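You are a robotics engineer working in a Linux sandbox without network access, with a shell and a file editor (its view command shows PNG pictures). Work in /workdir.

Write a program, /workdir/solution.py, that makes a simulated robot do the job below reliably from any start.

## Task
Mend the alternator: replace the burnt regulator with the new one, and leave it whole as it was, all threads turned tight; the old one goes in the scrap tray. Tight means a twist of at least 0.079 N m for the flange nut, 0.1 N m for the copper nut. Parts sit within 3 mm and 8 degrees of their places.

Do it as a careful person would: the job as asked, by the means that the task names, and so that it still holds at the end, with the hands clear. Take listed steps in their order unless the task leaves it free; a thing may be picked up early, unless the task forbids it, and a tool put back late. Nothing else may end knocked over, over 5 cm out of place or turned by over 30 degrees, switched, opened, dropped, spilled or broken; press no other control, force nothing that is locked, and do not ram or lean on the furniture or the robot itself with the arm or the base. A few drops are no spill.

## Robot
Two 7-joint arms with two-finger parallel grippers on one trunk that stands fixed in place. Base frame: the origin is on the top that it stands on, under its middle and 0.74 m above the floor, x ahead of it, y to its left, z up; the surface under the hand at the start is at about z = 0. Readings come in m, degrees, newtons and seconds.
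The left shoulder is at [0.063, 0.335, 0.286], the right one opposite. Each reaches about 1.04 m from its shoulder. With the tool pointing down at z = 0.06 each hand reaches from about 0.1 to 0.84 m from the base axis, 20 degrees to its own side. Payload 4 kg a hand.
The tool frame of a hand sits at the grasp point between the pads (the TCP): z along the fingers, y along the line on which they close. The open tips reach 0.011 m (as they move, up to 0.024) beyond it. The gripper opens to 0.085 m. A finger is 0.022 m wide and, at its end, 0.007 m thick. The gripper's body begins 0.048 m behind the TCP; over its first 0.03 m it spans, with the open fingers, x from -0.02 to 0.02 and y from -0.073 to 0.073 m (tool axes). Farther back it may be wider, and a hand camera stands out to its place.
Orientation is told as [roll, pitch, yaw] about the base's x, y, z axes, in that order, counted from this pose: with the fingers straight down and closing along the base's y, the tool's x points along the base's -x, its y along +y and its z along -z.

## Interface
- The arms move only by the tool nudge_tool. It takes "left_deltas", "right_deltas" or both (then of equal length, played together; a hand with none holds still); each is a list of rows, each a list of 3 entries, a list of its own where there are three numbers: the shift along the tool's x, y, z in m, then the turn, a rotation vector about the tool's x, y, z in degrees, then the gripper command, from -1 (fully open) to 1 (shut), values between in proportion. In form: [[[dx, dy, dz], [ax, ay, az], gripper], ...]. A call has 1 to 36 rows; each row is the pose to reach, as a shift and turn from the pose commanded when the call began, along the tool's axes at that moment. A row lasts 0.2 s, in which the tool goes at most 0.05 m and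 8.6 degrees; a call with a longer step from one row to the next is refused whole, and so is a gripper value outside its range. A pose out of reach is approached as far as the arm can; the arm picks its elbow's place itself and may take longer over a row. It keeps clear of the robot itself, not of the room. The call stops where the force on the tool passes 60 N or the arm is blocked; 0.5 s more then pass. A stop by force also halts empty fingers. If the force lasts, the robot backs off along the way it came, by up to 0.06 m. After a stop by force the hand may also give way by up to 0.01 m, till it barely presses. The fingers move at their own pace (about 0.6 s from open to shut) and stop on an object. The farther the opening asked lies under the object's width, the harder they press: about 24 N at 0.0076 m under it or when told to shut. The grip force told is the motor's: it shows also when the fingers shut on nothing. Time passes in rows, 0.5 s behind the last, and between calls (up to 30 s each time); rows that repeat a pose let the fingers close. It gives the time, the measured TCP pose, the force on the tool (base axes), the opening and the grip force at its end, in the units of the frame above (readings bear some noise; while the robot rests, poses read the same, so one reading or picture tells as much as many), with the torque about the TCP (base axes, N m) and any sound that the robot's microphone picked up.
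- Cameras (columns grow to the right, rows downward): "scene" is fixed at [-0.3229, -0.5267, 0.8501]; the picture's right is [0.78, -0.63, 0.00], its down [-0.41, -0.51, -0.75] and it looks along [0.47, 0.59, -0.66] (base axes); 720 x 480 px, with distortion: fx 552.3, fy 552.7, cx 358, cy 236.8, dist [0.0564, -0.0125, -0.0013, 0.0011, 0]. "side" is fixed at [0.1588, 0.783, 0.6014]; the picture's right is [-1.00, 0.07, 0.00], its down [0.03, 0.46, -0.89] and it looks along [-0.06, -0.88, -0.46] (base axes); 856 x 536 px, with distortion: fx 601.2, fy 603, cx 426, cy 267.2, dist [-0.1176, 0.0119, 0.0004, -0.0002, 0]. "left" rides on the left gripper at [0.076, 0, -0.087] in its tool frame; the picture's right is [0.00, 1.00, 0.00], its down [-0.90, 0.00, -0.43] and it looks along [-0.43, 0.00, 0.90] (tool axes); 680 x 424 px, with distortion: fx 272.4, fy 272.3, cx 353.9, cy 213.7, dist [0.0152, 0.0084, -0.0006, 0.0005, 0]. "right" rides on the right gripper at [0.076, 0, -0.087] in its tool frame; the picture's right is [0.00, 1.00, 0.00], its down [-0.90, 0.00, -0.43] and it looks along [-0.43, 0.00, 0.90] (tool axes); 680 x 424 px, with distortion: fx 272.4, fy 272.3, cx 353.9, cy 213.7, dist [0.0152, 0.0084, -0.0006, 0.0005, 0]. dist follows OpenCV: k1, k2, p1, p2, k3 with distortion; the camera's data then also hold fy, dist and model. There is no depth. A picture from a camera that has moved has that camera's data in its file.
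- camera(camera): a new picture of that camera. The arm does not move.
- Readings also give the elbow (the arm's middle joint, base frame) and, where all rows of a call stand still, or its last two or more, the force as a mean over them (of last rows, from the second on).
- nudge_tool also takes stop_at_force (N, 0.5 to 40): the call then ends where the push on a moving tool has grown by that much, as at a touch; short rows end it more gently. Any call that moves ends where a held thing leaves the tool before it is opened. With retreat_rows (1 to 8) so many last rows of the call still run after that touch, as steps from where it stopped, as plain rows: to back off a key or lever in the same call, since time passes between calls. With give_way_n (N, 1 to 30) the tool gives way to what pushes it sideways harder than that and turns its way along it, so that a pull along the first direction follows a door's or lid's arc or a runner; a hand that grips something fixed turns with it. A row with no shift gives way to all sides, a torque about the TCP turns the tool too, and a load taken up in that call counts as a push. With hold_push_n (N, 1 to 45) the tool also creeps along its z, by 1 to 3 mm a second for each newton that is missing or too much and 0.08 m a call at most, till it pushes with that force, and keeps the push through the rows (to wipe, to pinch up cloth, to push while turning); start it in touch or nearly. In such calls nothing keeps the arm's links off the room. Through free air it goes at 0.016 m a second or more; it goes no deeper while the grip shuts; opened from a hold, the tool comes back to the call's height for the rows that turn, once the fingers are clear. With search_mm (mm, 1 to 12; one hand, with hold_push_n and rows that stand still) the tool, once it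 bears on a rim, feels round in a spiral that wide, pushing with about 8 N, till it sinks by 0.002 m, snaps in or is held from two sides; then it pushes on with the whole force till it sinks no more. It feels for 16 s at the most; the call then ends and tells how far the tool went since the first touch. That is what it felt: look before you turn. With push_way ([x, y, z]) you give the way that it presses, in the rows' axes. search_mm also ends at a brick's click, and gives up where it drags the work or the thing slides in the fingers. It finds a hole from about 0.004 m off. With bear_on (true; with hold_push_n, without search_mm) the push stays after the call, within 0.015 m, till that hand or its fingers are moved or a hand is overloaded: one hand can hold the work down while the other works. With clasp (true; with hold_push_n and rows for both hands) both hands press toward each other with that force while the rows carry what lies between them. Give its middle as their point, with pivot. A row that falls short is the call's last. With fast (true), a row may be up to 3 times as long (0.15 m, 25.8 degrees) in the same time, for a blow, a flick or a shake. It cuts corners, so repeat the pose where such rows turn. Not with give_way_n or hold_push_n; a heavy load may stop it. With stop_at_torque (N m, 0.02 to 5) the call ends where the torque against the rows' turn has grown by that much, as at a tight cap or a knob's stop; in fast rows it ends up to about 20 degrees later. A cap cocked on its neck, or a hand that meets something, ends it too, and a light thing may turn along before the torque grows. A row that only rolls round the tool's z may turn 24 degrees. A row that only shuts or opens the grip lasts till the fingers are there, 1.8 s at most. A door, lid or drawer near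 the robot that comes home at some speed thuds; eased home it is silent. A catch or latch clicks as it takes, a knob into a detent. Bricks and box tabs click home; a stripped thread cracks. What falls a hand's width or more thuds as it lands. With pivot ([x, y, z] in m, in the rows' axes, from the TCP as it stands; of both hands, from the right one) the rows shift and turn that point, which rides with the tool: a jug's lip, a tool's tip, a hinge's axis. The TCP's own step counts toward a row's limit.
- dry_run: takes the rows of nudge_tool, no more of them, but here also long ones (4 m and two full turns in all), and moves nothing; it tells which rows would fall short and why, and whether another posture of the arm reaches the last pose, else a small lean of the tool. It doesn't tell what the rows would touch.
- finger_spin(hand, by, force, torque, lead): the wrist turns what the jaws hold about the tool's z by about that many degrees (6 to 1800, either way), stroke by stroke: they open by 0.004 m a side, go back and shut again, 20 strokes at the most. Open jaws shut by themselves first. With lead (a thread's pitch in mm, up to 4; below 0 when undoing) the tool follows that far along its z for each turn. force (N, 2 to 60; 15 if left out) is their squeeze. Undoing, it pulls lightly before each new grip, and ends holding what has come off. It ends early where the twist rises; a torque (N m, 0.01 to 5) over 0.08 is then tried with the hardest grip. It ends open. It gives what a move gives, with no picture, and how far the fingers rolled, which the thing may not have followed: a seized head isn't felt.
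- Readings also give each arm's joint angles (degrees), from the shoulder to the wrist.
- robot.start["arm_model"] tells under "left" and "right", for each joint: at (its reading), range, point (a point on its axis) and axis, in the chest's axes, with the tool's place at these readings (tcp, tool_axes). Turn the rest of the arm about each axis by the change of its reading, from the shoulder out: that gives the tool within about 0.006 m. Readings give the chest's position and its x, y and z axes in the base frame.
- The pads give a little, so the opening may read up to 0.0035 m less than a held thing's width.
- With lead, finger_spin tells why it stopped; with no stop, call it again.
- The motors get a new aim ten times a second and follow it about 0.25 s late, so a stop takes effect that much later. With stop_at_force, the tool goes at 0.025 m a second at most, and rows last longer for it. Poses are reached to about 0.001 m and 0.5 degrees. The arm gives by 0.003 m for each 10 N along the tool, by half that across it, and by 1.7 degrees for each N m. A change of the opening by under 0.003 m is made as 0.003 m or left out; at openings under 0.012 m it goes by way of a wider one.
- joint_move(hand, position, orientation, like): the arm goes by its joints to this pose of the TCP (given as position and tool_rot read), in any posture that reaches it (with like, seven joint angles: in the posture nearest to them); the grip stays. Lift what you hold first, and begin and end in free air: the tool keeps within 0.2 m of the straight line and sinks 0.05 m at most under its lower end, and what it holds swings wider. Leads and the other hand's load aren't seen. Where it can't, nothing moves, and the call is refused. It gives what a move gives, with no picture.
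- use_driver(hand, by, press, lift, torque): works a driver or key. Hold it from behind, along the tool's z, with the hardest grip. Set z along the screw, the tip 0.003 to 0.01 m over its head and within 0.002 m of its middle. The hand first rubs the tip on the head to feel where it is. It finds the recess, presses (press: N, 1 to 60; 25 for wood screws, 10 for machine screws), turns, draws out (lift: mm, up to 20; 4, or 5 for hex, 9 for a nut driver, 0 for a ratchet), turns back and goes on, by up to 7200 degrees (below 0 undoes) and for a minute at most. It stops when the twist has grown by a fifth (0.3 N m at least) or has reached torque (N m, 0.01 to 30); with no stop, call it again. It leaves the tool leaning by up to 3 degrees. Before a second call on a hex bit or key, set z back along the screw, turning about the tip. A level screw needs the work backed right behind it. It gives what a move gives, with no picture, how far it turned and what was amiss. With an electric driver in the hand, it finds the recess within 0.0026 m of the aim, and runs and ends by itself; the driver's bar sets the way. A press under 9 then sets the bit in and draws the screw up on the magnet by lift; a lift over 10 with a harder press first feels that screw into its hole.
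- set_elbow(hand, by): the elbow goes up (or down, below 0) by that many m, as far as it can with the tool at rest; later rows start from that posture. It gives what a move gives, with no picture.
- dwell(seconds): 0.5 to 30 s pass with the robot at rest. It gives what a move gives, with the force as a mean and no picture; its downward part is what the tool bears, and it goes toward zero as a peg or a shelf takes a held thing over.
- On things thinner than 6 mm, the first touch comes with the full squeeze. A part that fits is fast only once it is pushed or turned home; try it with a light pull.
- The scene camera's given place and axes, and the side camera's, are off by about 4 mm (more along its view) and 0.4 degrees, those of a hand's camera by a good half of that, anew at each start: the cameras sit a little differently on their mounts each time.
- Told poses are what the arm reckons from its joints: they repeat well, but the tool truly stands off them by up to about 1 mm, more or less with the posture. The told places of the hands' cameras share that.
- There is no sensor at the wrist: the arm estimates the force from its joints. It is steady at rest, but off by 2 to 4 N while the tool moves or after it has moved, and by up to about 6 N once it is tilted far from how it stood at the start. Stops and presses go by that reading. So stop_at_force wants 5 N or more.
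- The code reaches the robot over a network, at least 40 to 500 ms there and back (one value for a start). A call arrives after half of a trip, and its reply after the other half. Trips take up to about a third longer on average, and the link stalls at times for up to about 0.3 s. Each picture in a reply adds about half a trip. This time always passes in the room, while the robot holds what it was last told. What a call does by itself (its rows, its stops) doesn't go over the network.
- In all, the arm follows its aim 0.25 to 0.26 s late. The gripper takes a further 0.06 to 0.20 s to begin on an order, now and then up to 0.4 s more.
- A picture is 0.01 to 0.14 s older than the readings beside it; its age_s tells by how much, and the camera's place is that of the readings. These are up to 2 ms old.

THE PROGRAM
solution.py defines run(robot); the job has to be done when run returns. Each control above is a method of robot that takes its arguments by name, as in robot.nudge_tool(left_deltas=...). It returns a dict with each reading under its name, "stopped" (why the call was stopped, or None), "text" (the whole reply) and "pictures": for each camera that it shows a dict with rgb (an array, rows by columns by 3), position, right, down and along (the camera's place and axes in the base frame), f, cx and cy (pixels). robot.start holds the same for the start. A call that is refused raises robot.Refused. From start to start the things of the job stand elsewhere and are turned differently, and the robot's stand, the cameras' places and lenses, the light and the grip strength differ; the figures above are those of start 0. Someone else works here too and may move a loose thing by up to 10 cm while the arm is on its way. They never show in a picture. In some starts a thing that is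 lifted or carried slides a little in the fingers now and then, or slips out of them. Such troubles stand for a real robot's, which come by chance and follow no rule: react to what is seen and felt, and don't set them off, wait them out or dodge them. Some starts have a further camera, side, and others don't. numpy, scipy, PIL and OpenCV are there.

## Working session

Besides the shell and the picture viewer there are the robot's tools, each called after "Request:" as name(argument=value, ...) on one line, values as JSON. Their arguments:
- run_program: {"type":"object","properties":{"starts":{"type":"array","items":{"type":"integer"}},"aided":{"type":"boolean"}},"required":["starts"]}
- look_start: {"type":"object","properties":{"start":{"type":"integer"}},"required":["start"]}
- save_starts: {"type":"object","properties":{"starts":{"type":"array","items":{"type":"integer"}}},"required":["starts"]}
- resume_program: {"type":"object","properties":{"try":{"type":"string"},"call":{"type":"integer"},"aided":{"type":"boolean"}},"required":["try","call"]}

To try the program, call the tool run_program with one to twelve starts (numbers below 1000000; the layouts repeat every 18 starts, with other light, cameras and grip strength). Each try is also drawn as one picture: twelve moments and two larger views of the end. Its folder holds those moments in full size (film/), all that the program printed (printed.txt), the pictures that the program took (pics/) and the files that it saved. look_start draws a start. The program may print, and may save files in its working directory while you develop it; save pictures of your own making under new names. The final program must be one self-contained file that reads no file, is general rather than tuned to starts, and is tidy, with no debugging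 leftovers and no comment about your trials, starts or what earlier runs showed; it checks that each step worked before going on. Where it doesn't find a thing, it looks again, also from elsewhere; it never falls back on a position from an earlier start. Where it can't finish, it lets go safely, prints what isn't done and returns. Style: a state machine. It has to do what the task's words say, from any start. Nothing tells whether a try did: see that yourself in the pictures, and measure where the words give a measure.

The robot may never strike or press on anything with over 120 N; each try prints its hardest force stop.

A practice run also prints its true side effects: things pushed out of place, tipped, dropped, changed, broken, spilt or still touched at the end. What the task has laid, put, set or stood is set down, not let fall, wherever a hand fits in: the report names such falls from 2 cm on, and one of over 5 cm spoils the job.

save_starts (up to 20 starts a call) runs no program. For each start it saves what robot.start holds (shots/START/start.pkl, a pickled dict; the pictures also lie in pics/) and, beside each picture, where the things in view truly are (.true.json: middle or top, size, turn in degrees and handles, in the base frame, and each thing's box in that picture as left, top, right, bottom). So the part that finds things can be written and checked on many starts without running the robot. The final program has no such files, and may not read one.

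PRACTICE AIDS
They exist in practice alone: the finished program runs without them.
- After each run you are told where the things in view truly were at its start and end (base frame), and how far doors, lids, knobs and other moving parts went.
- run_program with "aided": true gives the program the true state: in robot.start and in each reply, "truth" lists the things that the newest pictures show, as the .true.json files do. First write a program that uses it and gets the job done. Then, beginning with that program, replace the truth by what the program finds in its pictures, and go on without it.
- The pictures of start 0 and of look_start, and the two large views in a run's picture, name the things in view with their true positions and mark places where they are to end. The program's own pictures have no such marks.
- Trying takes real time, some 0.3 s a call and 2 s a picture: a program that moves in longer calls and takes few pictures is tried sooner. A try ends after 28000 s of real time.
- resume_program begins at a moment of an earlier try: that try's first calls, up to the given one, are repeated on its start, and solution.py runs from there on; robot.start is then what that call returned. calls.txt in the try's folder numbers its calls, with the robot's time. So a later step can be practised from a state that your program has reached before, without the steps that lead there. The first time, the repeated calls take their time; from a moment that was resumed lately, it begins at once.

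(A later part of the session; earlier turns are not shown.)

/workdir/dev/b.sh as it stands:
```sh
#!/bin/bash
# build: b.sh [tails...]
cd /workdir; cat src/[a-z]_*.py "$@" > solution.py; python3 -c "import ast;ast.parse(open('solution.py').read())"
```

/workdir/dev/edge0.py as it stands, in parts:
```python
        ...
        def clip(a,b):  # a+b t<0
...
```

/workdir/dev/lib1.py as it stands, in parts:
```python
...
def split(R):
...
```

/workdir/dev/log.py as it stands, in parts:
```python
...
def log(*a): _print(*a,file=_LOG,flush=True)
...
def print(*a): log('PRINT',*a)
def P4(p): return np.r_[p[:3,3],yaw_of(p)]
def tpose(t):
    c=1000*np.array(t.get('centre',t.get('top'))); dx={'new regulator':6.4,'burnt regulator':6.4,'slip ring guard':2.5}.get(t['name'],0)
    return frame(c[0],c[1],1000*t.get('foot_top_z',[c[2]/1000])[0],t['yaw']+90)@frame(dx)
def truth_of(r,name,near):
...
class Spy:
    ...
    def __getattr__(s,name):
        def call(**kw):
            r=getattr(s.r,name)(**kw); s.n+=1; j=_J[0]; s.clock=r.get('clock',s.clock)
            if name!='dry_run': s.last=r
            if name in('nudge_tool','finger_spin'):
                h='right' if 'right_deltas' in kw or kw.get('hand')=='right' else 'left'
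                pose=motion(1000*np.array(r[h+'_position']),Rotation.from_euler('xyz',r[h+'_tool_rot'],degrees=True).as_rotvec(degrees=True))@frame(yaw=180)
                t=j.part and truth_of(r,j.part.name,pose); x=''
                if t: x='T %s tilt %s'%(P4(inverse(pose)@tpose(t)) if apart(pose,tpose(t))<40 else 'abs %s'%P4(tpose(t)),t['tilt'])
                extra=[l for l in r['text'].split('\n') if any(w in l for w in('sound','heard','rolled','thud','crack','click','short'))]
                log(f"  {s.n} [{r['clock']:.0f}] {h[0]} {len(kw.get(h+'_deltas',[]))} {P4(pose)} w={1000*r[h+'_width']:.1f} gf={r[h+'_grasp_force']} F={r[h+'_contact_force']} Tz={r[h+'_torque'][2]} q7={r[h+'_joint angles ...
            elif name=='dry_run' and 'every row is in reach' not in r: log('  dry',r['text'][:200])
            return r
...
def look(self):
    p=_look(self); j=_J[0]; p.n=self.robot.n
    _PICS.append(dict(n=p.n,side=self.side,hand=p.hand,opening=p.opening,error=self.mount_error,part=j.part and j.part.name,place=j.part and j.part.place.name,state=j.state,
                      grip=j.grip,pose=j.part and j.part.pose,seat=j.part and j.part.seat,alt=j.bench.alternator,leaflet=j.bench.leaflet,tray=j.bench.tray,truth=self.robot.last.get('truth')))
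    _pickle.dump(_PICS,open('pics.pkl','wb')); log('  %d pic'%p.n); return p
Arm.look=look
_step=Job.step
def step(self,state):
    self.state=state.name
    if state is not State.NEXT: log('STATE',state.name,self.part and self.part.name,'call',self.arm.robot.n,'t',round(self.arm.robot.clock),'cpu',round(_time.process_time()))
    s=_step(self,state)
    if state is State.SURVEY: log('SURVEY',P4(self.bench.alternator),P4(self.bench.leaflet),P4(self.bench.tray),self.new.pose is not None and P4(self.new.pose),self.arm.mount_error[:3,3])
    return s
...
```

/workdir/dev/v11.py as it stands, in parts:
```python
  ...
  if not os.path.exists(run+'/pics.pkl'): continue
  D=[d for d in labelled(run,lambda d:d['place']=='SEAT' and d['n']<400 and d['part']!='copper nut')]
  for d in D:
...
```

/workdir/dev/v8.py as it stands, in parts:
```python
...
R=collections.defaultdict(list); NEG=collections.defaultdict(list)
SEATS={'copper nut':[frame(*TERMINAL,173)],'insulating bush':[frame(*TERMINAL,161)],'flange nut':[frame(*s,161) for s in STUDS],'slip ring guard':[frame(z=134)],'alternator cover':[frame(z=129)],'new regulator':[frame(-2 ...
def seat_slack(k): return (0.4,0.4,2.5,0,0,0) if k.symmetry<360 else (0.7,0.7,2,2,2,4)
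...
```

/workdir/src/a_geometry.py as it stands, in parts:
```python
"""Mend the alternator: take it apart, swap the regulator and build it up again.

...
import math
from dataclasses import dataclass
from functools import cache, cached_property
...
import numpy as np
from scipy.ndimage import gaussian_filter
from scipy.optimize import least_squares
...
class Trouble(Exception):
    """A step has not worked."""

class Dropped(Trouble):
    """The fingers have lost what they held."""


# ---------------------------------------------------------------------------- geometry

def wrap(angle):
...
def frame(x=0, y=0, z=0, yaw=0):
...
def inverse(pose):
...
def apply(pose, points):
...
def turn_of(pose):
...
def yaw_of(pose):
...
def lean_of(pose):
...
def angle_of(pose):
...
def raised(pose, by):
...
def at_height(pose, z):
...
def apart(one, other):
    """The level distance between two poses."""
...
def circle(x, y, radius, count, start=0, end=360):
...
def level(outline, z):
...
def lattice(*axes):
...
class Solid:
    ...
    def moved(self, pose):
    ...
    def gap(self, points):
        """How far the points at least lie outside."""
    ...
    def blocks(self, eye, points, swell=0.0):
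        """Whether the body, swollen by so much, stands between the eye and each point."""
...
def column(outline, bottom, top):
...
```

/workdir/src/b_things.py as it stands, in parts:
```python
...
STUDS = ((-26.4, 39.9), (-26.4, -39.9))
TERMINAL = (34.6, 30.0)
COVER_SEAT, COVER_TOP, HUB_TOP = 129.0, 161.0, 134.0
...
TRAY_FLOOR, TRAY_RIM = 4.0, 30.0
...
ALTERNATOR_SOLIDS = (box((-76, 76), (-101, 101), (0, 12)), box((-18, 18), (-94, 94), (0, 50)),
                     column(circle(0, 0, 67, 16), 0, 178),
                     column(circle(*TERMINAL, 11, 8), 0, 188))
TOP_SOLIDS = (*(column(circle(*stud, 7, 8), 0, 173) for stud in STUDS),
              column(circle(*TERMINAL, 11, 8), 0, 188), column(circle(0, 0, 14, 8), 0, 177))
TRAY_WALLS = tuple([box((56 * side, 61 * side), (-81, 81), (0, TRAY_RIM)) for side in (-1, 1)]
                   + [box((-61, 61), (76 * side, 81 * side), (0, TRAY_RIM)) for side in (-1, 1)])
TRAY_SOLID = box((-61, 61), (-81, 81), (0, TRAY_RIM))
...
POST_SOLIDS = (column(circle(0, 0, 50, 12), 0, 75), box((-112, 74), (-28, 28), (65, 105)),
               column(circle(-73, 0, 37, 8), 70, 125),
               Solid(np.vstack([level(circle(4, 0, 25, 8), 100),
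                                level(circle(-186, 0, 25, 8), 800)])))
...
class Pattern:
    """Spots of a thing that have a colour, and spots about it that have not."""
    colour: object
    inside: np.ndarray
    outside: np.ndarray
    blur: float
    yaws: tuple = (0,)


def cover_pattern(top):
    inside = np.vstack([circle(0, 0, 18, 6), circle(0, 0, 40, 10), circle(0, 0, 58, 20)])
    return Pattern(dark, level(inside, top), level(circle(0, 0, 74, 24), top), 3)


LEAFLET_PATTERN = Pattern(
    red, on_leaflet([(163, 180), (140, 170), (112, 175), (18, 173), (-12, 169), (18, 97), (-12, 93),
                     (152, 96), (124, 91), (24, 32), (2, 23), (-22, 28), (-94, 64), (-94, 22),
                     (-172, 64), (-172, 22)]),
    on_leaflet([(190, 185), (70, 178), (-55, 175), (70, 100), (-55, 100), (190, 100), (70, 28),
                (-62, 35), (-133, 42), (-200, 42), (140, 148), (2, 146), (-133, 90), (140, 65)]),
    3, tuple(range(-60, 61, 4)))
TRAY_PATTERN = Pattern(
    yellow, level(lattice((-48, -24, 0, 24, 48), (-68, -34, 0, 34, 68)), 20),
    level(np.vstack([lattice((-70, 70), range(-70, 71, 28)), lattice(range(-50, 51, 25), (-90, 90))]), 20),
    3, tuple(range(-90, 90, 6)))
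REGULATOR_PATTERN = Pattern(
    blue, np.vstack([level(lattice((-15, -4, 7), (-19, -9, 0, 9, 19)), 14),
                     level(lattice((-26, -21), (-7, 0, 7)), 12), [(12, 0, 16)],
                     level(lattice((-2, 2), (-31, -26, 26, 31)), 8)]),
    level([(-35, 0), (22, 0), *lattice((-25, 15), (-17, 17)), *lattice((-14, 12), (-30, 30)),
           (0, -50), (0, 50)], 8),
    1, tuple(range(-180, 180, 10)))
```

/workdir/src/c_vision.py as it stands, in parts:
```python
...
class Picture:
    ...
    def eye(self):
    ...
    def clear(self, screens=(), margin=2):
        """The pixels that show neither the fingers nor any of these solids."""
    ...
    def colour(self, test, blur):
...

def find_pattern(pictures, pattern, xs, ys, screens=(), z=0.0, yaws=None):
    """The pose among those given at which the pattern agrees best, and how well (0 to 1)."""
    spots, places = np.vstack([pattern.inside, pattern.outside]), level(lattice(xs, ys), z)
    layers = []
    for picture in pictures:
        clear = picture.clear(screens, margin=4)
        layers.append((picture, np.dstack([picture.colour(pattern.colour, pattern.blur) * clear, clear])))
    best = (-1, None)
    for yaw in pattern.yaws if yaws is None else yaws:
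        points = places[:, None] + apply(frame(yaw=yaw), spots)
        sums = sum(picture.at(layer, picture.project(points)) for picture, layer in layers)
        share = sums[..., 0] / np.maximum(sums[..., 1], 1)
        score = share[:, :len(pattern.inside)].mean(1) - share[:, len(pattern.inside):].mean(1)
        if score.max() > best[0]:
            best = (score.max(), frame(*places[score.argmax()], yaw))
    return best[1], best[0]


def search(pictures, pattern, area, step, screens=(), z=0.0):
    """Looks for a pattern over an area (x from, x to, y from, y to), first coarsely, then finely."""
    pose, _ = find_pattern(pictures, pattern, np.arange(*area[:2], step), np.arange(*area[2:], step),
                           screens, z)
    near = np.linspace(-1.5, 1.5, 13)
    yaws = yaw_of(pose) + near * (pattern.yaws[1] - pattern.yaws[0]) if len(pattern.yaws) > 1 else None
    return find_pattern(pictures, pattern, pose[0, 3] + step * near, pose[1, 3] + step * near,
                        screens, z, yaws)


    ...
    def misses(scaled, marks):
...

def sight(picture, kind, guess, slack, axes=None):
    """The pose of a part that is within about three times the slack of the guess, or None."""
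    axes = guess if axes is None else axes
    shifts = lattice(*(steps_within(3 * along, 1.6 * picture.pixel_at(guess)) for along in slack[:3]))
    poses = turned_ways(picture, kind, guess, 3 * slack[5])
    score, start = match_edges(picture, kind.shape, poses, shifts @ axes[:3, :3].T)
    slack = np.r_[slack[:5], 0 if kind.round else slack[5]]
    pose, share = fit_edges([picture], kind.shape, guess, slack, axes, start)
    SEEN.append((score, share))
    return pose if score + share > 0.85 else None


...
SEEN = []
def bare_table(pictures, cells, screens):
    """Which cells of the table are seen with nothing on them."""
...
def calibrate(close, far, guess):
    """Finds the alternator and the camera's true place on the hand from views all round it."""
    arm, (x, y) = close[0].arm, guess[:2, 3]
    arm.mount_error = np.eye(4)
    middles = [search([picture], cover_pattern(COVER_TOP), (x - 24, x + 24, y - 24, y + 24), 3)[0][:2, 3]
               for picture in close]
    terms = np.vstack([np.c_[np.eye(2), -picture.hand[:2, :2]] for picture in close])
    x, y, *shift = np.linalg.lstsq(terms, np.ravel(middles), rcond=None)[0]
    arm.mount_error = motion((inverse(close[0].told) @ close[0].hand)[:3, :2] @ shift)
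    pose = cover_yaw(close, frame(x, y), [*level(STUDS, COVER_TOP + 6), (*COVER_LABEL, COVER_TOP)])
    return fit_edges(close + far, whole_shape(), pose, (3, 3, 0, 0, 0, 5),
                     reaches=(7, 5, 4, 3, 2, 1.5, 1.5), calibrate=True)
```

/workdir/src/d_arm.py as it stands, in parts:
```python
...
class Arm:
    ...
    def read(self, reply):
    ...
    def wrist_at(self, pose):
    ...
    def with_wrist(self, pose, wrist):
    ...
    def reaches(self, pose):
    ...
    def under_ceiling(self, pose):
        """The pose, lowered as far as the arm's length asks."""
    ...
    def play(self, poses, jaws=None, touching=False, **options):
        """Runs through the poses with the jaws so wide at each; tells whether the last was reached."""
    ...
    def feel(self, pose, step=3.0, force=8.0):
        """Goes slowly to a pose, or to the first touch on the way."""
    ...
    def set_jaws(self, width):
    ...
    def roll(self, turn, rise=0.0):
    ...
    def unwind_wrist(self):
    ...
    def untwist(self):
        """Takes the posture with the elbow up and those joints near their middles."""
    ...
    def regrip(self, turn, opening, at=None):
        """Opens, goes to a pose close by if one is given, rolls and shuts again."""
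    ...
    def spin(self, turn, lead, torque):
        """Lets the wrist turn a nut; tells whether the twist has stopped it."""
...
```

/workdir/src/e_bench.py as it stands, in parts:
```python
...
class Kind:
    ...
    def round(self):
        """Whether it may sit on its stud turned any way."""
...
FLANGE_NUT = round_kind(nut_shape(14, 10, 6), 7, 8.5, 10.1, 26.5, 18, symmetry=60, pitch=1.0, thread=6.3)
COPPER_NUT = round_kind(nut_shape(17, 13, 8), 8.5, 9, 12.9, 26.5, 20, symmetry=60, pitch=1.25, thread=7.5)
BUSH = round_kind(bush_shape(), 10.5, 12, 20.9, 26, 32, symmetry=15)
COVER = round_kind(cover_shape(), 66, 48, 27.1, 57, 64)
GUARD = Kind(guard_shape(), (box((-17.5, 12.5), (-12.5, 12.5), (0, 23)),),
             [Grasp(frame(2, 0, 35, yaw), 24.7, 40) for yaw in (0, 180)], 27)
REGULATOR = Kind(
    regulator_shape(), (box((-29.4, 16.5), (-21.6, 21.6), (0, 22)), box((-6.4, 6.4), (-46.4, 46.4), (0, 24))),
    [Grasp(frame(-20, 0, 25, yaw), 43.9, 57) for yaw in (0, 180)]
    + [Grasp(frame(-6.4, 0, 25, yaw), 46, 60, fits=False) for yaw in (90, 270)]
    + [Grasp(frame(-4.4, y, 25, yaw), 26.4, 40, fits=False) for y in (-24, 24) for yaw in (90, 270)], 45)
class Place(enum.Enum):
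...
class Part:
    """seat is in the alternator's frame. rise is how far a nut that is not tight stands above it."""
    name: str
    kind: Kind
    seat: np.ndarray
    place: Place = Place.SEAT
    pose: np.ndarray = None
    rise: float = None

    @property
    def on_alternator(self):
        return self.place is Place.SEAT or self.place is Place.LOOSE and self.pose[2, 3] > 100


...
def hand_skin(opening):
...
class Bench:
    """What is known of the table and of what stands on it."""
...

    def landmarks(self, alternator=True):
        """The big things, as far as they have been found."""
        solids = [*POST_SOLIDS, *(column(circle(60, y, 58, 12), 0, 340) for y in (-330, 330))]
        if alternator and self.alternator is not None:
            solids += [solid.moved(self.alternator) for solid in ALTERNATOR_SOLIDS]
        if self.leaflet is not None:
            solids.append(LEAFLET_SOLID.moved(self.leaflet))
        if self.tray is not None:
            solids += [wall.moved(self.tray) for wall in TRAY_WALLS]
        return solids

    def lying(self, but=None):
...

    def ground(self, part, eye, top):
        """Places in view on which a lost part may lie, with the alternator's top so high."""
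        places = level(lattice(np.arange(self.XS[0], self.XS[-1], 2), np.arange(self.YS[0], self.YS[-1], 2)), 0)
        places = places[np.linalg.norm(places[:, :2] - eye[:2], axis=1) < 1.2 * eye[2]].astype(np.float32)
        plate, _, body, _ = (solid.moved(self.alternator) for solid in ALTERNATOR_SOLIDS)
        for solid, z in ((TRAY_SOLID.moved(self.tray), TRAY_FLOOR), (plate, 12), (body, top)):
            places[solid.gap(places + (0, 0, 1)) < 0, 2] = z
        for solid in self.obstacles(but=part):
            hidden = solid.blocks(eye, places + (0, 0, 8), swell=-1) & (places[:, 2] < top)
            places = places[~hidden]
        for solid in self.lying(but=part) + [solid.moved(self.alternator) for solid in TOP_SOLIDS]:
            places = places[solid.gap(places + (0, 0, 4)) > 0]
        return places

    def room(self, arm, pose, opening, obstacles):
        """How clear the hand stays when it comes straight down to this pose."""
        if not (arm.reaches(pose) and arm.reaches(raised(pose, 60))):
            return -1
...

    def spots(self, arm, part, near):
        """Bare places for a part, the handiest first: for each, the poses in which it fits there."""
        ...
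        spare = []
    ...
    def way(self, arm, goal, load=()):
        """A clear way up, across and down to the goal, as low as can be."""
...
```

View /workdir/tmp/a.png

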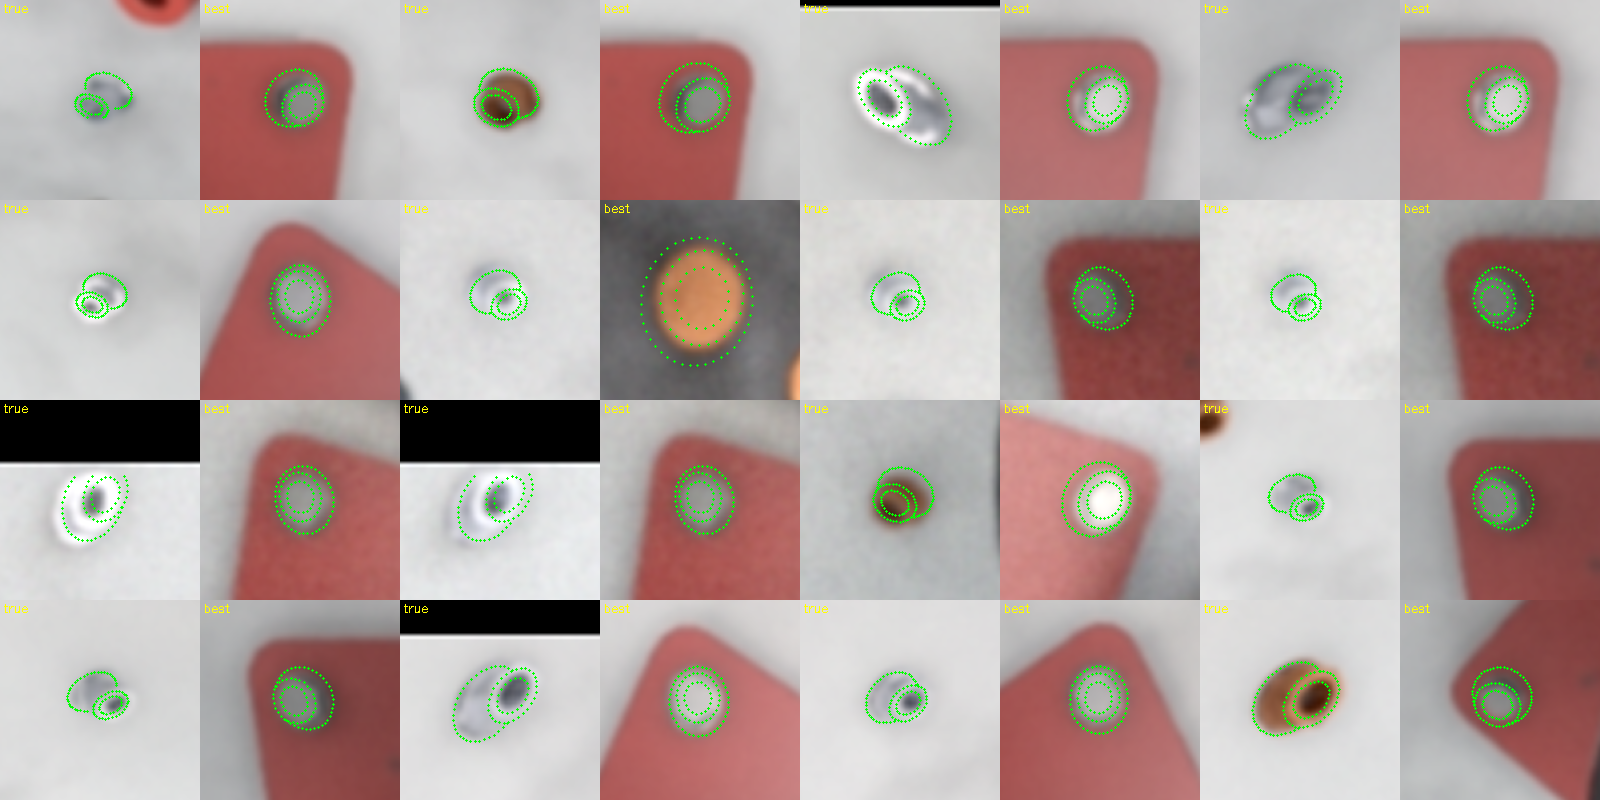

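```bash
cd /workdir; python3 - <<'E'
s=open('src/b_things.py').read()
s=s.replace('''TRAY_WALLS =''','''BOLT_SOLIDS = tuple(column(circle(*spot, 8, 8), 0, 21) for spot in lattice((-60, 60), (-85, 85)))
TRAY_WALLS =''')
open('src/b_things.py','w').write(s)
s=open('src/e_bench.py').read()
a=s.index('    def ground('); b=s.index('    def room(')
s=s[:a]+'''    def ground(self, part, eye, top):
        """Places in view on which a lost part may lie, with the alternator's top so high."""
        plate, _, body, _ = (solid.moved(self.alternator) for solid in ALTERNATOR_SOLIDS)
        open_cells = binary_dilation(self.bare.reshape(len(self.XS), -1), iterations=4).ravel()
        for solid in self.landmarks():
            open_cells |= solid.gap(self.CELLS) < 60
        cells = self.CELLS[open_cells & (np.linalg.norm(self.CELLS[:, :2] - eye[:2], axis=1) < 1.2 * eye[2])]
        places = (cells[:, None] + level(lattice((-1, 1), (-1, 1)), 0)).reshape(-1, 3)
        for solid, z in ((TRAY_SOLID.moved(self.tray), TRAY_FLOOR), (plate, 12), (body, top)):
            places[solid.gap(places + (0, 0, 1)) < 0, 2] = z
        for solid in self.obstacles(but=part):
            places = places[~solid.blocks(eye, places + (0, 0, 8), swell=-1) | (places[:, 2] == top)]
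        for solid in self.lying(but=part) + self.on_alternator(TOP_SOLIDS + BOLT_SOLIDS):
            places = places[solid.gap(places + (0, 0, 4)) > 0]
        return places

'''+s[b:]
s=s.replace('''    def landmarks(''','''    def on_alternator(self, solids):
        return [solid.moved(self.alternator) for solid in solids]

    def landmarks(''').replace("solids += [solid.moved(self.alternator) for solid in ALTERNATOR_SOLIDS]","solids += self.on_alternator(ALTERNATOR_SOLIDS)")
s=s.replace("plate, _, body, _ = (solid.moved(self.alternator) for solid in ALTERNATOR_SOLIDS)","plate, _, body, _ = self.on_alternator(ALTERNATOR_SOLIDS)")
s=s.replace('''    def on_alternator(self):
        return self.place''','''    def on_top(self):
        """Whether it is on the alternator, in its seat or not."""
        return self.place''')
s=s.replace('''    def spots(self''','''    def lookout(self, arm, pose, above):
        """A free pose of the hand, at least so high above this one, from which its camera sees it."""
        obstacles = self.obstacles()
        for more, back, wrist in itertools.product((0, 50, 110, 180), (-30, 40), (0, 60, -60, 120, -120)):
            hand = arm.with_wrist(raised(pose, above + more), wrist) @ frame(x=back)
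            if arm.reaches(hand) and gap([hand, raised(hand, 40)], hand_skin(WIDE), obstacles) >= 15:
                return hand
        return None

    def spots(self''')
open('src/e_bench.py','w').write(s)
s=open('src/a_geometry.py').read()
s=s.replace('import gaussian_filter','import binary_dilation, gaussian_filter')
open('src/a_geometry.py','w').write(s)
E
cat > src/f_job.py <<'E'


# ---------------------------------------------------------------------------- the job

SURVEY_VIEWS = [frame(x, y, 380, -90) for x, y in ((330, 170), (305, -205), (120, -225), (170, 100))]
MORE_VIEWS = [frame(x, y, 330, -60) for x, y in ((250, -40), (150, -120), (200, 260), (400, 40))]
WORK_AREA = (-50, 520, -380, 380)
STROKE, HOVER = 240, 45
FEELERS = ((0, 0), (1.3, 0), (-1.3, 0), (0, 1.3), (0, -1.3), (2.6, 0), (-2.6, 0))
MOST_TROUBLES = 8


class State(enum.Enum):
    SURVEY, NEXT, TAKE_OFF, PICK_UP, PUT_ASIDE, SCRAP, FIT, TIGHTEN, SEARCH, BACK_OFF, INSPECT, DONE = range(12)


class Job:
    """The state machine. Each state is a method that does one step and names the next state."""

    def __init__(self, robot):
        self.left, self.right = Arm(robot, "left"), Arm(robot, "right")
        self.arm = self.right
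        self.cover = Part("alternator cover", COVER, frame(z=COVER_SEAT))
        self.layers = [
            Part("copper nut", COPPER_NUT, frame(*TERMINAL, COVER_TOP + 12)),
            Part("insulating bush", BUSH, frame(*TERMINAL, COVER_TOP)),
            *(Part("flange nut", FLANGE_NUT, frame(*stud, COVER_TOP)) for stud in STUDS),
            self.cover, Part("slip ring guard", GUARD, frame(z=HUB_TOP))]
        self.burnt = Part("burnt regulator", REGULATOR, frame(STUDS[0][0], 0, HUB_TOP))
        self.new = Part("new regulator", REGULATOR, self.burnt.seat, Place.UNKNOWN)
        self.bench = Bench([*self.layers, self.burnt, self.new])
        self.part = self.grasp = self.grip = None
        self.felt, self.trims = [], 0

    def run(self):
        state, troubles = State.SURVEY, collections.Counter()
        while state is not State.DONE:
            try:
                state = self.step(state)
            except (Trouble, self.arm.robot.Refused) as trouble:
                print(f"{self.part.name if self.part else 'survey'}: {trouble}")
                troubles[self.part] += 1
                if troubles[self.part] > MOST_TROUBLES:
                    return self.give_up()
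                state = State.BACK_OFF
        print("The alternator is mended.")

    def step(self, state):
        return getattr(self, state.name.lower())()

    # ------------------------------------------------------------------------ states

    def survey(self):
        arm, bench = self.use(self.left), self.bench
        views = [self.view(pose) for pose in SURVEY_VIEWS]
        bench.alternator = guess = self.find(views, "alternator", cover_pattern(COVER_TOP), POST_SOLIDS)
        bench.leaflet = self.find(views, "leaflet", LEAFLET_PATTERN, bench.landmarks())
        close = [self.view(arm.with_wrist(at_height(guess, z), wrist) @ frame(x=-15))
                 for z, wrist in ((270, 0), (220, 120), (220, 0), (220, -120))]
        bench.alternator, share = calibrate(close, [views[0], views[3]], guess)
        if share < 0.55:
            raise Trouble("the alternator is not seen well")
        bench.tray = self.find(views, "scrap tray", TRAY_PATTERN, bench.landmarks())
        self.new.pose = self.find(views, "new regulator", REGULATOR_PATTERN, bench.landmarks())
        self.new.place = Place.LOOSE
        bench.bare = bare_table(views, bench.CELLS, bench.landmarks())
        for body in bench.lying():
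            bench.bare |= body.gap(bench.CELLS) < 8
        bench.kept_free = [COVER.bodies[0].moved(self.parking(self.cover, COVER.grasps[0]))]
        return State.NEXT

    def next(self):
        if self.burnt.on_top:
            self.part = next(part for part in (*self.layers, self.burnt) if part.on_top)
            return State.TAKE_OFF if self.part.place is Place.SEAT else State.PICK_UP
        if self.burnt.place is not Place.TRAY:
            self.part = self.burnt
            return State.PICK_UP
        for self.part in (self.new, *reversed(self.layers)):
            if self.part.place is not Place.SEAT:
                return State.PICK_UP
            if self.part.rise is not None:
                return State.TAKE_OFF
        return State.INSPECT

    def take_off(self):
        part = self.part
        self.use(self.left)
        if part.kind.pitch:
            self.unscrew()
        else:
            self.grasp = self.best_grasp(self.left, part.kind.grasps, self.seat(part))
            self.take(self.seat(part))
        self.lift()
        if part.kind.pitch:
            self.trim_camera()
        return self.errand()

    def pick_up(self):
        self.locate()
        self.take(self.part.pose)
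        self.lift()
        return self.errand()

    def put_aside(self):
        if self.part is self.cover:
            self.bench.kept_free = []
        self.set_down(self.parking(self.part, self.grasp), Place.LOOSE)
        return State.NEXT

    def scrap(self):
        self.find_tray()
        middle, obstacles = raised(self.bench.tray, TRAY_FLOOR), self.bench.obstacles()
        poses = [middle @ frame(yaw=yaw) @ frame(x=6) for yaw in range(0, 360, 15)]
        self.set_down(max(poses, key=lambda pose: self.merit(self.arm, pose, self.grasp, obstacles)), Place.TRAY)
        return State.NEXT

    def fit(self):
        arm, part, kind = self.arm, self.part, self.part.kind
        seat = self.seat(part)
        if kind.round:
            seat = arm.with_wrist(seat, STROKE / 2 if kind.pitch else 0) @ frame(yaw=-yaw_of(self.grip))
        self.travel(raised(seat @ self.grip, kind.travel))
        for feeler in FEELERS:
            self.check_grip()
            goal = raised(seat, kind.thread) @ self.grip @ frame(*feeler)
            arm.go(at_height(goal, self.clear_height()), step=10)
            arm.go(at_height(goal, self.clear_height()))
            arm.feel(raised(goal, -1))
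            self.check_hold()
            if arm.pose[2, 3] < goal[2, 3] + 2:
                break
            arm.go(at_height(arm.aim, self.clear_height()), step=5)
        else:
            raise Trouble("it does not go on")
        part.place, part.pose = Place.SEAT, seat
        if kind.pitch:
            part.rise = kind.thread
            return State.TIGHTEN
        self.let_go()
        self.confirm_seat()
        return State.NEXT

    def tighten(self):
        arm, part, kind = self.arm, self.part, self.part.kind
        while part.rise > 1.3 * kind.pitch:
            self.stroke(-STROKE)
            self.regrip_nut(STROKE if part.rise > 1.3 * kind.pitch else STROKE / 2)
        for _ in range(5):
            if arm.spin(360, kind.pitch, 0.12):
                break
        part.rise = 0.0
        self.regrip_nut(60 * round(1 - arm.wrist / 60))
        self.find_flats()
        self.turn_till_jaws_part()
        self.let_go()
        self.confirm_seat()
        part.rise = None
        return State.NEXT

    def search(self):
        arm, part, bench = self.use(self.left), self.part, self.bench
        if apart(part.pose, bench.alternator) < 100 and part is not self.burnt_in_tray() and self.find_on_stud():
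            return State.NEXT
        around = [at_height(part.pose, 0) @ frame(*spot) for spot in [(0, 0), *circle(0, 0, 100, 4)]]
        top = COVER_TOP if self.cover.place is Place.SEAT else HUB_TOP
        for pose in [bench.lookout(arm, spot, 220) for spot in around] + MORE_VIEWS + SURVEY_VIEWS:
            if pose is not None:
                picture = self.view(pose)
                guesses = scan(picture, part.kind, bench.ground(part, picture.eye, top))
                if any(self.recognise(guess) for guess in guesses[:2]):
                    return State.NEXT
        raise Trouble("it is not to be found")

    def back_off(self):
        part = self.part
        if part is None:
            return State.SURVEY
        if part.place is Place.HAND:
            if self.holds():
                return State.PUT_ASIDE
            part.pose = self.arm.pose @ inverse(self.grip)
        elif part.place is Place.SEAT:
            part.pose = self.seat(part)
        part.place = Place.UNKNOWN
        self.let_go()
        return State.SEARCH

    def inspect(self):
        self.use(self.left)
        self.part, in_tray = self.burnt, inverse(self.bench.tray) @ self.burnt.pose
        picture = self.find_tray()
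        guesses = self.bench.tray @ in_tray, self.bench.tray @ frame(yaw=180) @ in_tray
        if all(sight(picture, REGULATOR, guess, (4, 4, 0, 0, 0, 5)) is None for guess in guesses):
            raise Trouble("it is not in the tray")
        self.withdraw()
        return State.DONE

    def give_up(self):
        try:
            if self.part is not None and self.part.place is Place.HAND and self.holds():
                self.put_aside()
            elif self.part is not None:
                self.let_go()
            self.withdraw()
        except (Trouble, self.arm.robot.Refused) as trouble:
            print(f"Letting go: {trouble}")
        undone = [f"the {part.name} is not " + ("tight" if part.place is Place.SEAT else "in its place")
                  for part in (self.new, *self.layers) if part.place is not Place.SEAT or part.rise is not None]
        if self.burnt.place is not Place.TRAY:
            undone.append("the burnt regulator is not in the scrap tray")
        print("Not done: " + "; ".join(undone))

    # ------------------------------------------------------------------------ looking

    def view(self, pose):
        self.travel(pose)
        return self.arm.look()

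    def find(self, views, name, pattern, screens, area=WORK_AREA):
        """Finds a thing by its colours in these pictures, to which more are added if need be."""
        for pose in [None, *MORE_VIEWS, *SURVEY_VIEWS]:
            if pose is not None:
                views.append(self.view(pose))
            found, score = search(views, pattern, area, screens)
            SEEN.append((name, score))
            if score > 0.45:
                return found
        raise Trouble(f"the {name} is not to be seen")

    def find_tray(self):
        bench, (x, y) = self.bench, self.bench.tray[:2, 3]
        views = [self.view(bench.lookout(self.arm, bench.tray, 200))]
        area = (x - 120, x + 120, y - 120, y + 120)
        bench.tray = self.find(views, "scrap tray", TRAY_PATTERN, bench.on_alternator(ALTERNATOR_SOLIDS), area)
        return views[-1]

    def locate(self):
        """Brings a hand over the loose part, and follows it if it has been moved."""
        part = self.part
        for _ in range(4):
            self.choose_grasp()
            self.travel(raised(part.pose @ self.grasp.pose, HOVER), self.grasp.opening)
            slack = (3, 3, 0, 0, 0, 8) if abs(lean_of(part.pose)).max() < 0.01 else (2, 2, 2, 3, 3, 4)
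            before, pose = part.pose, sight(self.arm.look(), part.kind, part.pose, slack)
            if pose is None:
                raise Trouble("it is not where it was")
            part.pose = pose
            if apart(pose, before) < 4 and angle_of(inverse(before) @ pose) < 8:
                return
        raise Trouble("it is not seen clearly")

    def check_grip(self):
        """Looks how the part sits in the fingers, in which it may have slid."""
        self.check_hold()
        kind, picture = self.part.kind, self.arm.look()
        slack = (1.5, 0.2, 1.5, 0, 0, 0) if kind.round else (1.5, 0.3, 1.5, 2, 4, 4)
        pose = sight(picture, kind, picture.hand @ inverse(self.grip), slack, picture.hand @ frame(z=-18))
        if pose is not None:
            self.grip = inverse(pose) @ picture.hand

    def trim_camera(self):
        """Mends the camera's place by a nut that is known to be in the middle of the fingers."""
        arm, picture = self.arm, self.arm.look()
        pose = sight(picture, self.part.kind, picture.hand @ inverse(self.grip), (1, 1, 0, 0, 0, 0))
        if pose is not None and apart(pose, picture.hand) < 2.5:
            self.trims += 1
            shift = -(inverse(picture.hand) @ pose)[:2, 3] / self.trims
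            arm.mount_error = inverse(arm.mount) @ frame(*shift) @ arm.mount @ arm.mount_error

    def confirm_seat(self):
        part = self.part
        slack = (0.4, 0.4, 2.5, 0, 0, 0) if part.kind.round else (0.7, 0.7, 2, 2, 2, 4)
        pose = sight(self.arm.look(), part.kind, self.seat(part), slack)
        if pose is None or not self.sits(pose):
            raise Trouble("it does not sit in its place")

    def sits(self, pose):
        miss = inverse(self.seat(self.part)) @ pose
        return (np.linalg.norm(miss[:2, 3]) < 2.2 and abs(miss[2, 3]) < 3
                and (self.part.kind.round or angle_of(miss) < 5))

    def burnt_in_tray(self):
        return self.burnt if self.new.place is Place.SEAT else None

    def find_on_stud(self):
        """Looks whether the lost part is in its seat, or on the way down to it."""
        part, kind, seat = self.part, self.part.kind, self.seat(self.part)
        picture = self.view(self.bench.lookout(self.arm, seat, kind.grasps[0].pose[2, 3] + HOVER))
        slack = (0.5, 0.5, 4, 0, 0, 0) if kind.round else (1.5, 1.5, 5, 4, 4, 6)
        pose = sight(picture, kind, raised(seat, 5), slack)
        if pose is None or self.mistaken(pose):
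            return False
        if kind.pitch:
            part.rise = np.clip(pose[2, 3] - seat[2, 3] - 0.5, 0, kind.thread)
        part.pose, part.place = pose, Place.SEAT if kind.pitch or self.sits(pose) else Place.LOOSE
        return True

    def recognise(self, guess):
        """Looks closely whether the lost part lies here."""
        part, bench = self.part, self.bench
        lookout = bench.lookout(self.arm, guess, part.kind.grasps[0].pose[2, 3] + HOVER)
        if self.mistaken(guess) or lookout is None:
            return False
        slack = (2, 2, 0, 0, 0, 60) if guess[2, 3] != HUB_TOP else (3, 3, 5, 6, 6, 60)
        pose = sight(self.view(lookout), part.kind, guess, slack)
        if pose is None:
            return False
        in_tray = part is self.burnt and TRAY_SOLID.moved(bench.tray).gap(apply(pose, part.kind.skin)).max() < 0
        part.pose, part.place = pose, Place.TRAY if in_tray else Place.LOOSE
        return True

    def mistaken(self, pose):
        """Whether the fingers have twice found nothing of the part here."""
        return sum(math.dist(pose[:3, 3], miss[:3, 3]) < 8 for miss in self.part.misses) >= 2

    # ------------------------------------------------------------------------ handling

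    def seat(self, part):
        return self.bench.alternator @ part.seat

    def clear_height(self):
        """The hand's height at which what it holds is clear of the studs."""
        return (self.seat(self.part) @ self.grip)[2, 3] + self.part.kind.travel

    def errand(self):
        """What is to be done with the part in the hand."""
        if self.part is self.burnt:
            return State.SCRAP if self.arm is self.left else State.PUT_ASIDE
        ready = not self.burnt.on_top and self.grasp.fits and self.arm is self.left
        return State.FIT if ready else State.PUT_ASIDE

    def travel(self, goal, jaws=None):
        """Goes to a pose by a clear way, with what the hand holds."""
        arm, laden = self.arm, self.part is not None and self.part.place is Place.HAND
        if goal is None:
            raise Trouble("the arm cannot get there")
        load = [apply(inverse(self.grip), self.part.kind.skin)] if laden else []
        arm.jaws = arm.jaws if jaws is None else jaws
        arm.unwind_wrist()
        for pose in [arm.with_wrist(frame(280, 130 * arm.sign, 400), 0)] * arm.twisted + [goal]:
            if not arm.play(self.bench.way(arm, pose, load)):
                raise Trouble(f"the arm has not got there ({arm.stopped})")
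            if pose is not goal:
                arm.untwist()
        if laden:
            self.check_hold()

    def withdraw(self):
        self.travel(self.arm.with_wrist(frame(300, 520 * self.arm.sign, 420), -35 * self.arm.sign), WIDE)

    def use(self, arm):
        """Lets this arm do the work, with the other out of its way."""
        if arm is not self.arm:
            self.withdraw()
            self.arm = arm
        return arm

    def holds(self):
        return self.arm.jaws == SHUT and self.arm.opening > self.grasp.width - 3

    def check_hold(self):
        if not self.holds():
            raise Trouble("it has slipped out of the fingers")

    def merit(self, arm, pose, grasp, obstacles):
        """How good it is to hold a part so at this pose; below zero it cannot be done."""
        hand = pose @ grasp.pose
        room = self.bench.room(arm, hand, grasp.opening, obstacles)
        return -1 if room < 1.5 else 4 + min(room, 12) - abs(arm.wrist_at(hand)) / 50

    def best_grasp(self, arm, grasps, pose):
        """The best of these grasps for the part at this pose, or None."""
        part, bench = self.part, self.bench
        obstacles = bench.obstacles(but=part, alternator=not part.on_top)
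        if part.on_top and part.kind.round and apart(pose, self.seat(part)) > 5:
            obstacles += bench.on_alternator(TOP_SOLIDS)
        round_seat = bench.landmarks(alternator=False)

        def worth(grasp):
            here = self.merit(arm, pose, grasp, obstacles)
            if here < 0 or not grasp.fits or arm is self.right or part.kind.round:
                return here
            there = self.merit(arm, self.seat(part), grasp, round_seat)
            return 20 + here + 2 * there if there >= 0 else -1

        best = max(grasps, key=worth)
        return best if worth(best) >= 0 else None

    def choose_grasp(self):
        """Settles which arm takes the part up, and how."""
        upright = self.part.kind.grasps
        leaning = [[grasp.leaning(side * by) for grasp in upright for side in (-1, 1)] for by in (15, 30)]
        for grasps, arm in itertools.product((upright, *leaning), (self.left, self.right)):
            if grasp := self.best_grasp(arm, grasps, self.part.pose):
                self.use(arm)
                self.grasp = grasp
                return
        raise Trouble("no hand can get at it")

    def parking(self, part, grasp):
        """A pose on the table at which the part can be set down and taken up again."""
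        obstacles = self.bench.obstacles(but=part)
        again = grasp if grasp.fits else part.kind.grasps[0]
        near = part.pose if part is self.new else self.seat(part)
        for least in (12, 6):
            for poses in self.bench.spots(self.left, part, near):
                merits = [min(self.merit(arm, pose, one, obstacles)
                              for arm, one in {(self.arm, grasp), (self.left, again)}) for pose in poses]
                if max(merits) >= least:
                    return poses[np.argmax(merits)]
        raise Trouble("there is no room for it on the table")

    def take(self, pose):
        """Comes down on the part at this pose and shuts the fingers on it."""
        arm, part, grasp = self.arm, self.part, self.grasp
        hand = pose @ grasp.pose
        self.travel(raised(hand, 30), grasp.opening)
        part.misses.append(pose)
        if not arm.feel(hand, step=5):
            raise Trouble("the fingers have met something")
        arm.set_jaws(SHUT)
        if part.kind.pitch:
            self.find_flats()
        if abs(arm.opening - grasp.width) > 2:
            raise Trouble("the fingers have not taken it")
        part.misses.clear()
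        x, _, z = (inverse(hand) @ arm.pose)[:3, 3]
        self.grip = grasp.pose @ frame(x, 0, z)

    def lift(self):
        """Lifts the part in the fingers clear of what it is on."""
        arm, part, start = self.arm, self.part, self.arm.aim
        height = max(self.clear_height(), start[2, 3] + 5) if part.on_top else start[2, 3] + 20
        part.place, part.rise = Place.HAND, None
        lifted = arm.feel(at_height(start, height), step=5, force=15)
        self.check_hold()
        if not lifted:
            arm.feel(start)
            self.let_go()
            raise Trouble("it does not come off")

    def set_down(self, pose, place):
        arm, part, bench = self.arm, self.part, self.bench
        hand = pose @ self.grip
        self.travel(raised(hand, 35))
        arm.feel(raised(hand, -1), step=5, force=7)
        self.check_hold()
        if arm.pose[2, 3] > hand[2, 3] + 6:
            bench.bare &= np.linalg.norm(bench.CELLS - pose[:3, 3], axis=1) > part.kind.shape.radius + 10
            raise Trouble("something is in the way of setting it down")
        held = arm.pose @ inverse(self.grip)
        part.pose, part.place = frame(*held[:2, 3], pose[2, 3], yaw_of(held)), place
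        self.let_go()
        seen = sight(arm.look(), part.kind, part.pose, (2, 2, 0, 0, 0, 4))
        if seen is None:
            raise Trouble("it does not lie where it was set down")
        part.pose = seen

    def let_go(self):
        arm = self.arm
        arm.set_jaws(max(self.grasp.opening if self.grasp else WIDE, arm.jaws))
        arm.go(arm.under_ceiling(raised(arm.aim, HOVER)), step=15)

    # ------------------------------------------------------------------------ nuts

    def nut_pose(self):
        return raised(self.seat(self.part), self.part.rise or 0)

    def regrip_nut(self, turn):
        place = (self.nut_pose() @ self.grasp.pose)[:3, 3]
        if not self.arm.regrip(turn, self.grasp.opening, frame(*place, yaw_of(self.arm.aim))):
            raise Trouble(f"the wrist has been stopped ({self.arm.stopped})")
        self.check_hold()

    def feel_stud(self):
        """Mends the alternator's place by where the jaws are drawn when they hold a nut on its stud."""
        across, middle = self.arm.pose[:2, 1], self.bench.alternator[:2, 3]
        self.felt.append((across, across @ (self.arm.pose[:2, 3] - self.seat(self.part)[:2, 3] + middle)))
        ways, places = map(np.array, zip(*self.felt))
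        middle += np.linalg.solve(ways.T @ ways + 0.5 * np.eye(2), ways.T @ (places - ways @ middle))

    def find_flats(self):
        """Regrips until the jaws lie on two flats."""
        arm, grasp = self.arm, self.grasp
        turn = math.copysign(17, -arm.wrist_at(arm.aim))
        for _ in range(6):
            if arm.opening < grasp.width + 0.55:
                return
            if arm.opening > 1.16 * grasp.width + 0.6:
                arm.set_jaws(grasp.opening)
                arm.go(raised(arm.aim, 1.5), touching=True)
                arm.set_jaws(SHUT)
            else:
                arm.regrip(turn, grasp.opening)
        raise Trouble("the jaws do not find its flats")

    def stroke(self, turn):
        part = self.part
        rise = min((part.rise or 0) + part.kind.pitch * turn / 360, part.kind.thread + 0.7)
        if not self.arm.roll(turn, rise - (part.rise or 0)):
            raise Trouble(f"the turn has been stopped ({self.arm.stopped})")
        part.rise = rise

    def turn_till_jaws_part(self):
        """Turns on until the nut's corners force the jaws apart, which takes more than the twist asked."""
        flats = self.arm.opening
        for _ in range(24):
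            self.arm.roll(-5)
            flats = min(flats, self.arm.opening)
            if self.arm.opening > flats + 0.65:
                return
        raise Trouble("it does not get tight")

    def comes_free(self):
        """Tries with a light pull whether the nut is off its thread."""
        arm, before = self.arm, self.arm.aim
        height = arm.pose[2, 3]
        arm.go(raised(before, 3), touching=True)
        if arm.pose[2, 3] > height + 1.6:
            return True
        arm.go(before, touching=True)
        return False

    def unscrew(self):
        arm, part, nut = self.arm, self.part, self.nut_pose()
        self.grasp = min(part.kind.grasps, key=lambda grasp: abs(arm.wrist_at(nut @ grasp.pose) + STROKE / 2))
        self.take(nut)
        self.grip = self.grasp.pose
        for _ in range(16):
            self.stroke(STROKE)
            if part.rise > part.kind.thread - 1.2 * part.kind.pitch and self.comes_free():
                return
            self.feel_stud()
            self.regrip_nut(-STROKE)
            self.feel_stud()
        raise Trouble("it does not come off its thread")


def run(robot):
    Job(robot).run()
E
python3 - <<'E'
import re
s=open('/workdir/src/e_bench.py').read()
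s=s.replace("    rise: float = None\n","    rise: float = None\n    misses: list = field(default_factory=list)\n")
open('/workdir/src/e_bench.py','w').write(s)
s=open('/workdir/src/a_geometry.py').read()
s=s.replace("import dataclass","import dataclass, field").replace('''class Dropped(Trouble):
    """The fingers have lost what they held."""


''','')
open('/workdir/src/a_geometry.py','w').write(s)
s=open('/workdir/src/c_vision.py').read()
s=s.replace("def search(pictures, pattern, area, step, screens=(), z=0.0):","def search(pictures, pattern, area, screens=()):")
s=s.replace('''    pose, _ = find_pattern(pictures, pattern, np.arange(*area[:2], step), np.arange(*area[2:], step),
                           screens, z)
''','''    step = pattern.step
    pose, _ = find_pattern(pictures, pattern, np.arange(*area[:2], step), np.arange(*area[2:], step), screens)
''').replace('''    return find_pattern(pictures, pattern, pose[0, 3] + step * near, pose[1, 3] + step * near,
                        screens, z, yaws)''','''    return find_pattern(pictures, pattern, pose[0, 3] + step * near, pose[1, 3] + step * near, screens, yaws)''')
s=s.replace("def find_pattern(pictures, pattern, xs, ys, screens=(), z=0.0, yaws=None):","def find_pattern(pictures, pattern, xs, ys, screens, yaws=None):").replace("level(lattice(xs, ys), z)","level(lattice(xs, ys), 0)")
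s=s.replace('''    middles = [search([picture], cover_pattern(COVER_TOP), (x - 24, x + 24, y - 24, y + 24), 3)[0][:2, 3]
               for picture in close]''','''    middles = [search([picture], COVER_PATTERN, (x - 24, x + 24, y - 24, y + 24))[0][:2, 3] for picture in close]''')
open('/workdir/src/c_vision.py','w').write(s)
s=open('/workdir/src/b_things.py').read()
a=s.index('def cover_pattern'); b=s.index('LEAFLET_PATTERN =')
s=s[:a]+'''COVER_PATTERN = Pattern(
    dark, level(np.vstack([circle(0, 0, 18, 6), circle(0, 0, 40, 10), circle(0, 0, 58, 20)]), COVER_TOP),
    level(circle(0, 0, 74, 24), COVER_TOP), 3, 4)
'''+s[b:]
s=s.replace("    blur: float\n","    blur: float\n    step: float\n").replace("3, tuple(range(-60, 61, 4)))","3, 10, tuple(range(-60, 61, 4)))").replace("3, tuple(range(-90, 90, 6)))","3, 10, tuple(range(-90, 90, 6)))").replace("1, tuple(range(-180, 180, 10)))","1, 6, tuple(range(-180, 180, 10)))")
open('/workdir/src/b_things.py','w').write(s)
s=open('/workdir/src/f_job.py').read()
s=s.replace("cover_pattern(COVER_TOP)","COVER_PATTERN").replace("WORK_AREA = (-50, 520, -380, 380)","WORK_AREA = (-50, 560, -380, 380)")
open('/workdir/src/f_job.py','w').write(s)
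s=open('/workdir/dev/log.py').read()
s=s.replace('''q7={r[h+'_joint angles'][6]:.0f}''','''q={[round(a) for a in r[h+'_joint angles']]}''').replace("if name in('nudge_tool','finger_spin'):","if name in('nudge_tool','finger_spin','joint_move'):\n                if name=='joint_move': log('NOTE untwist')")
s=s.replace('''_step=Job.step''','''_sight=sight
def sight(picture,kind,guess,slack,axes=None):
    q=_sight(picture,kind,guess,slack,axes); j=_J[0]; t=truth_of(j.arm.robot.last,j.part.name,guess); x=''
    if t and q is not None: e=P4(q)-P4(tpose(t)); e[3]=0 if kind.round else wrap(e[3]); x='vs true %s tilt %s'%(e,t['tilt'])
    m=None if q is None else inverse(guess)@q
    log('    sight',j.part.name,'%.2f %.2f'%SEEN[-1],'NONE' if q is None else 'vs guess %s'%np.r_[m[:3,3],turn_of(m)],x); return q
_scan=scan
def scan(p,k,places):
    F=_scan(p,k,places); log('    scan',[float(x) for x in SEEN[-1]],[P4(f) for f in F[:3]]); return F
_search=search
def search(pictures,pattern,area,screens=()):
    r=_search(pictures,pattern,area,screens)
    if area[1]-area[0]>50: log('    find',pattern.colour.__name__,len(pictures),P4(r[0]),round(float(r[1]),2))
    return r
_step=Job.step''')
s=s.replace("grip=j.grip,","mount=self.mount,grip=j.grip,").replace("alt=j.bench.alternator,","alt=None if j.bench.alternator is None else j.bench.alternator.copy(),")
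s=s.replace("    if state is State.SURVEY: log(","    if state is State.SURVEY: log(").replace("    if state is not State.NEXT: log('STATE'","    if state is State.BACK_OFF and self.part: log('NOTE',self.part.place.name,[(t['centre'],t['yaw'],t['tilt']) for t in (self.arm.robot.last.get('truth') or []) if t['name']==self.part.name])\n    if state is not State.NEXT: log('STATE'")
open('/workdir/dev/log.py','w').write(s)
E
dev/b.sh dev/log.py; python3 -m pyflakes solution.py 2>/dev/null | head; python3 -c "
exec(open('solution.py').read().split('# dev logging')[0])"; grep -n "def way" -A22 src/e_bench.py | head -5
```

```text
182:    def way(self, arm, goal, load=()):
183-        """A clear way up, across and down to the goal, as low as can be."""
184-        start, obstacles = arm.aim, self.obstacles()
185-        points = np.vstack([hand_skin(round(max(arm.opening, arm.jaws))), *load])
186-        lowest = max(start[2, 3], goal[2, 3])
```

```bash
cd /workdir; python3 - <<'E'
s=open('src/f_job.py').read()
s=s.replace("if apart(part.pose, bench.alternator) < 100 and part is not self.burnt_in_tray() and self.find_on_stud():","if part.pose[2, 3] > 100 and apart(part.pose, bench.alternator) < 120 and self.find_on_stud():")
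s=s.replace('''    def burnt_in_tray(self):
        return self.burnt if self.new.place is Place.SEAT else None

''','')
s=s.replace("pose = sight(picture, kind, raised(seat, 5), slack)","pose = sight(picture, kind, raised(seat, 5), slack, least=1.35 if kind is GUARD else 1.1)")
open('src/f_job.py','w').write(s)
s=open('src/c_vision.py').read()
s=s.replace("def sight(picture, kind, guess, slack, axes=None):","def sight(picture, kind, guess, slack, axes=None, least=0.85):").replace("score + share > 0.85","score + share > least")
open('src/c_vision.py','w').write(s)
s=open('src/e_bench.py').read()
s=s.replace("(0, 50, 110, 180), (-30, 40), (0, 60","(0, 50, 110, 180), (-0.3, 0.3), (0, 60").replace("@ frame(x=back)","@ frame(x=back * (above + more))")
open('src/e_bench.py','w').write(s)
s=open('dev/log.py').read()
s=s.replace("def sight(picture,kind,guess,slack,axes=None):\n    q=_sight(picture,kind,guess,slack,axes)","def sight(picture,kind,guess,*a,**k):\n    q=_sight(picture,kind,guess,*a,**k)")
open('dev/log.py','w').write(s)
E
dev/b.sh dev/log.py
```

```text
(no output)
```

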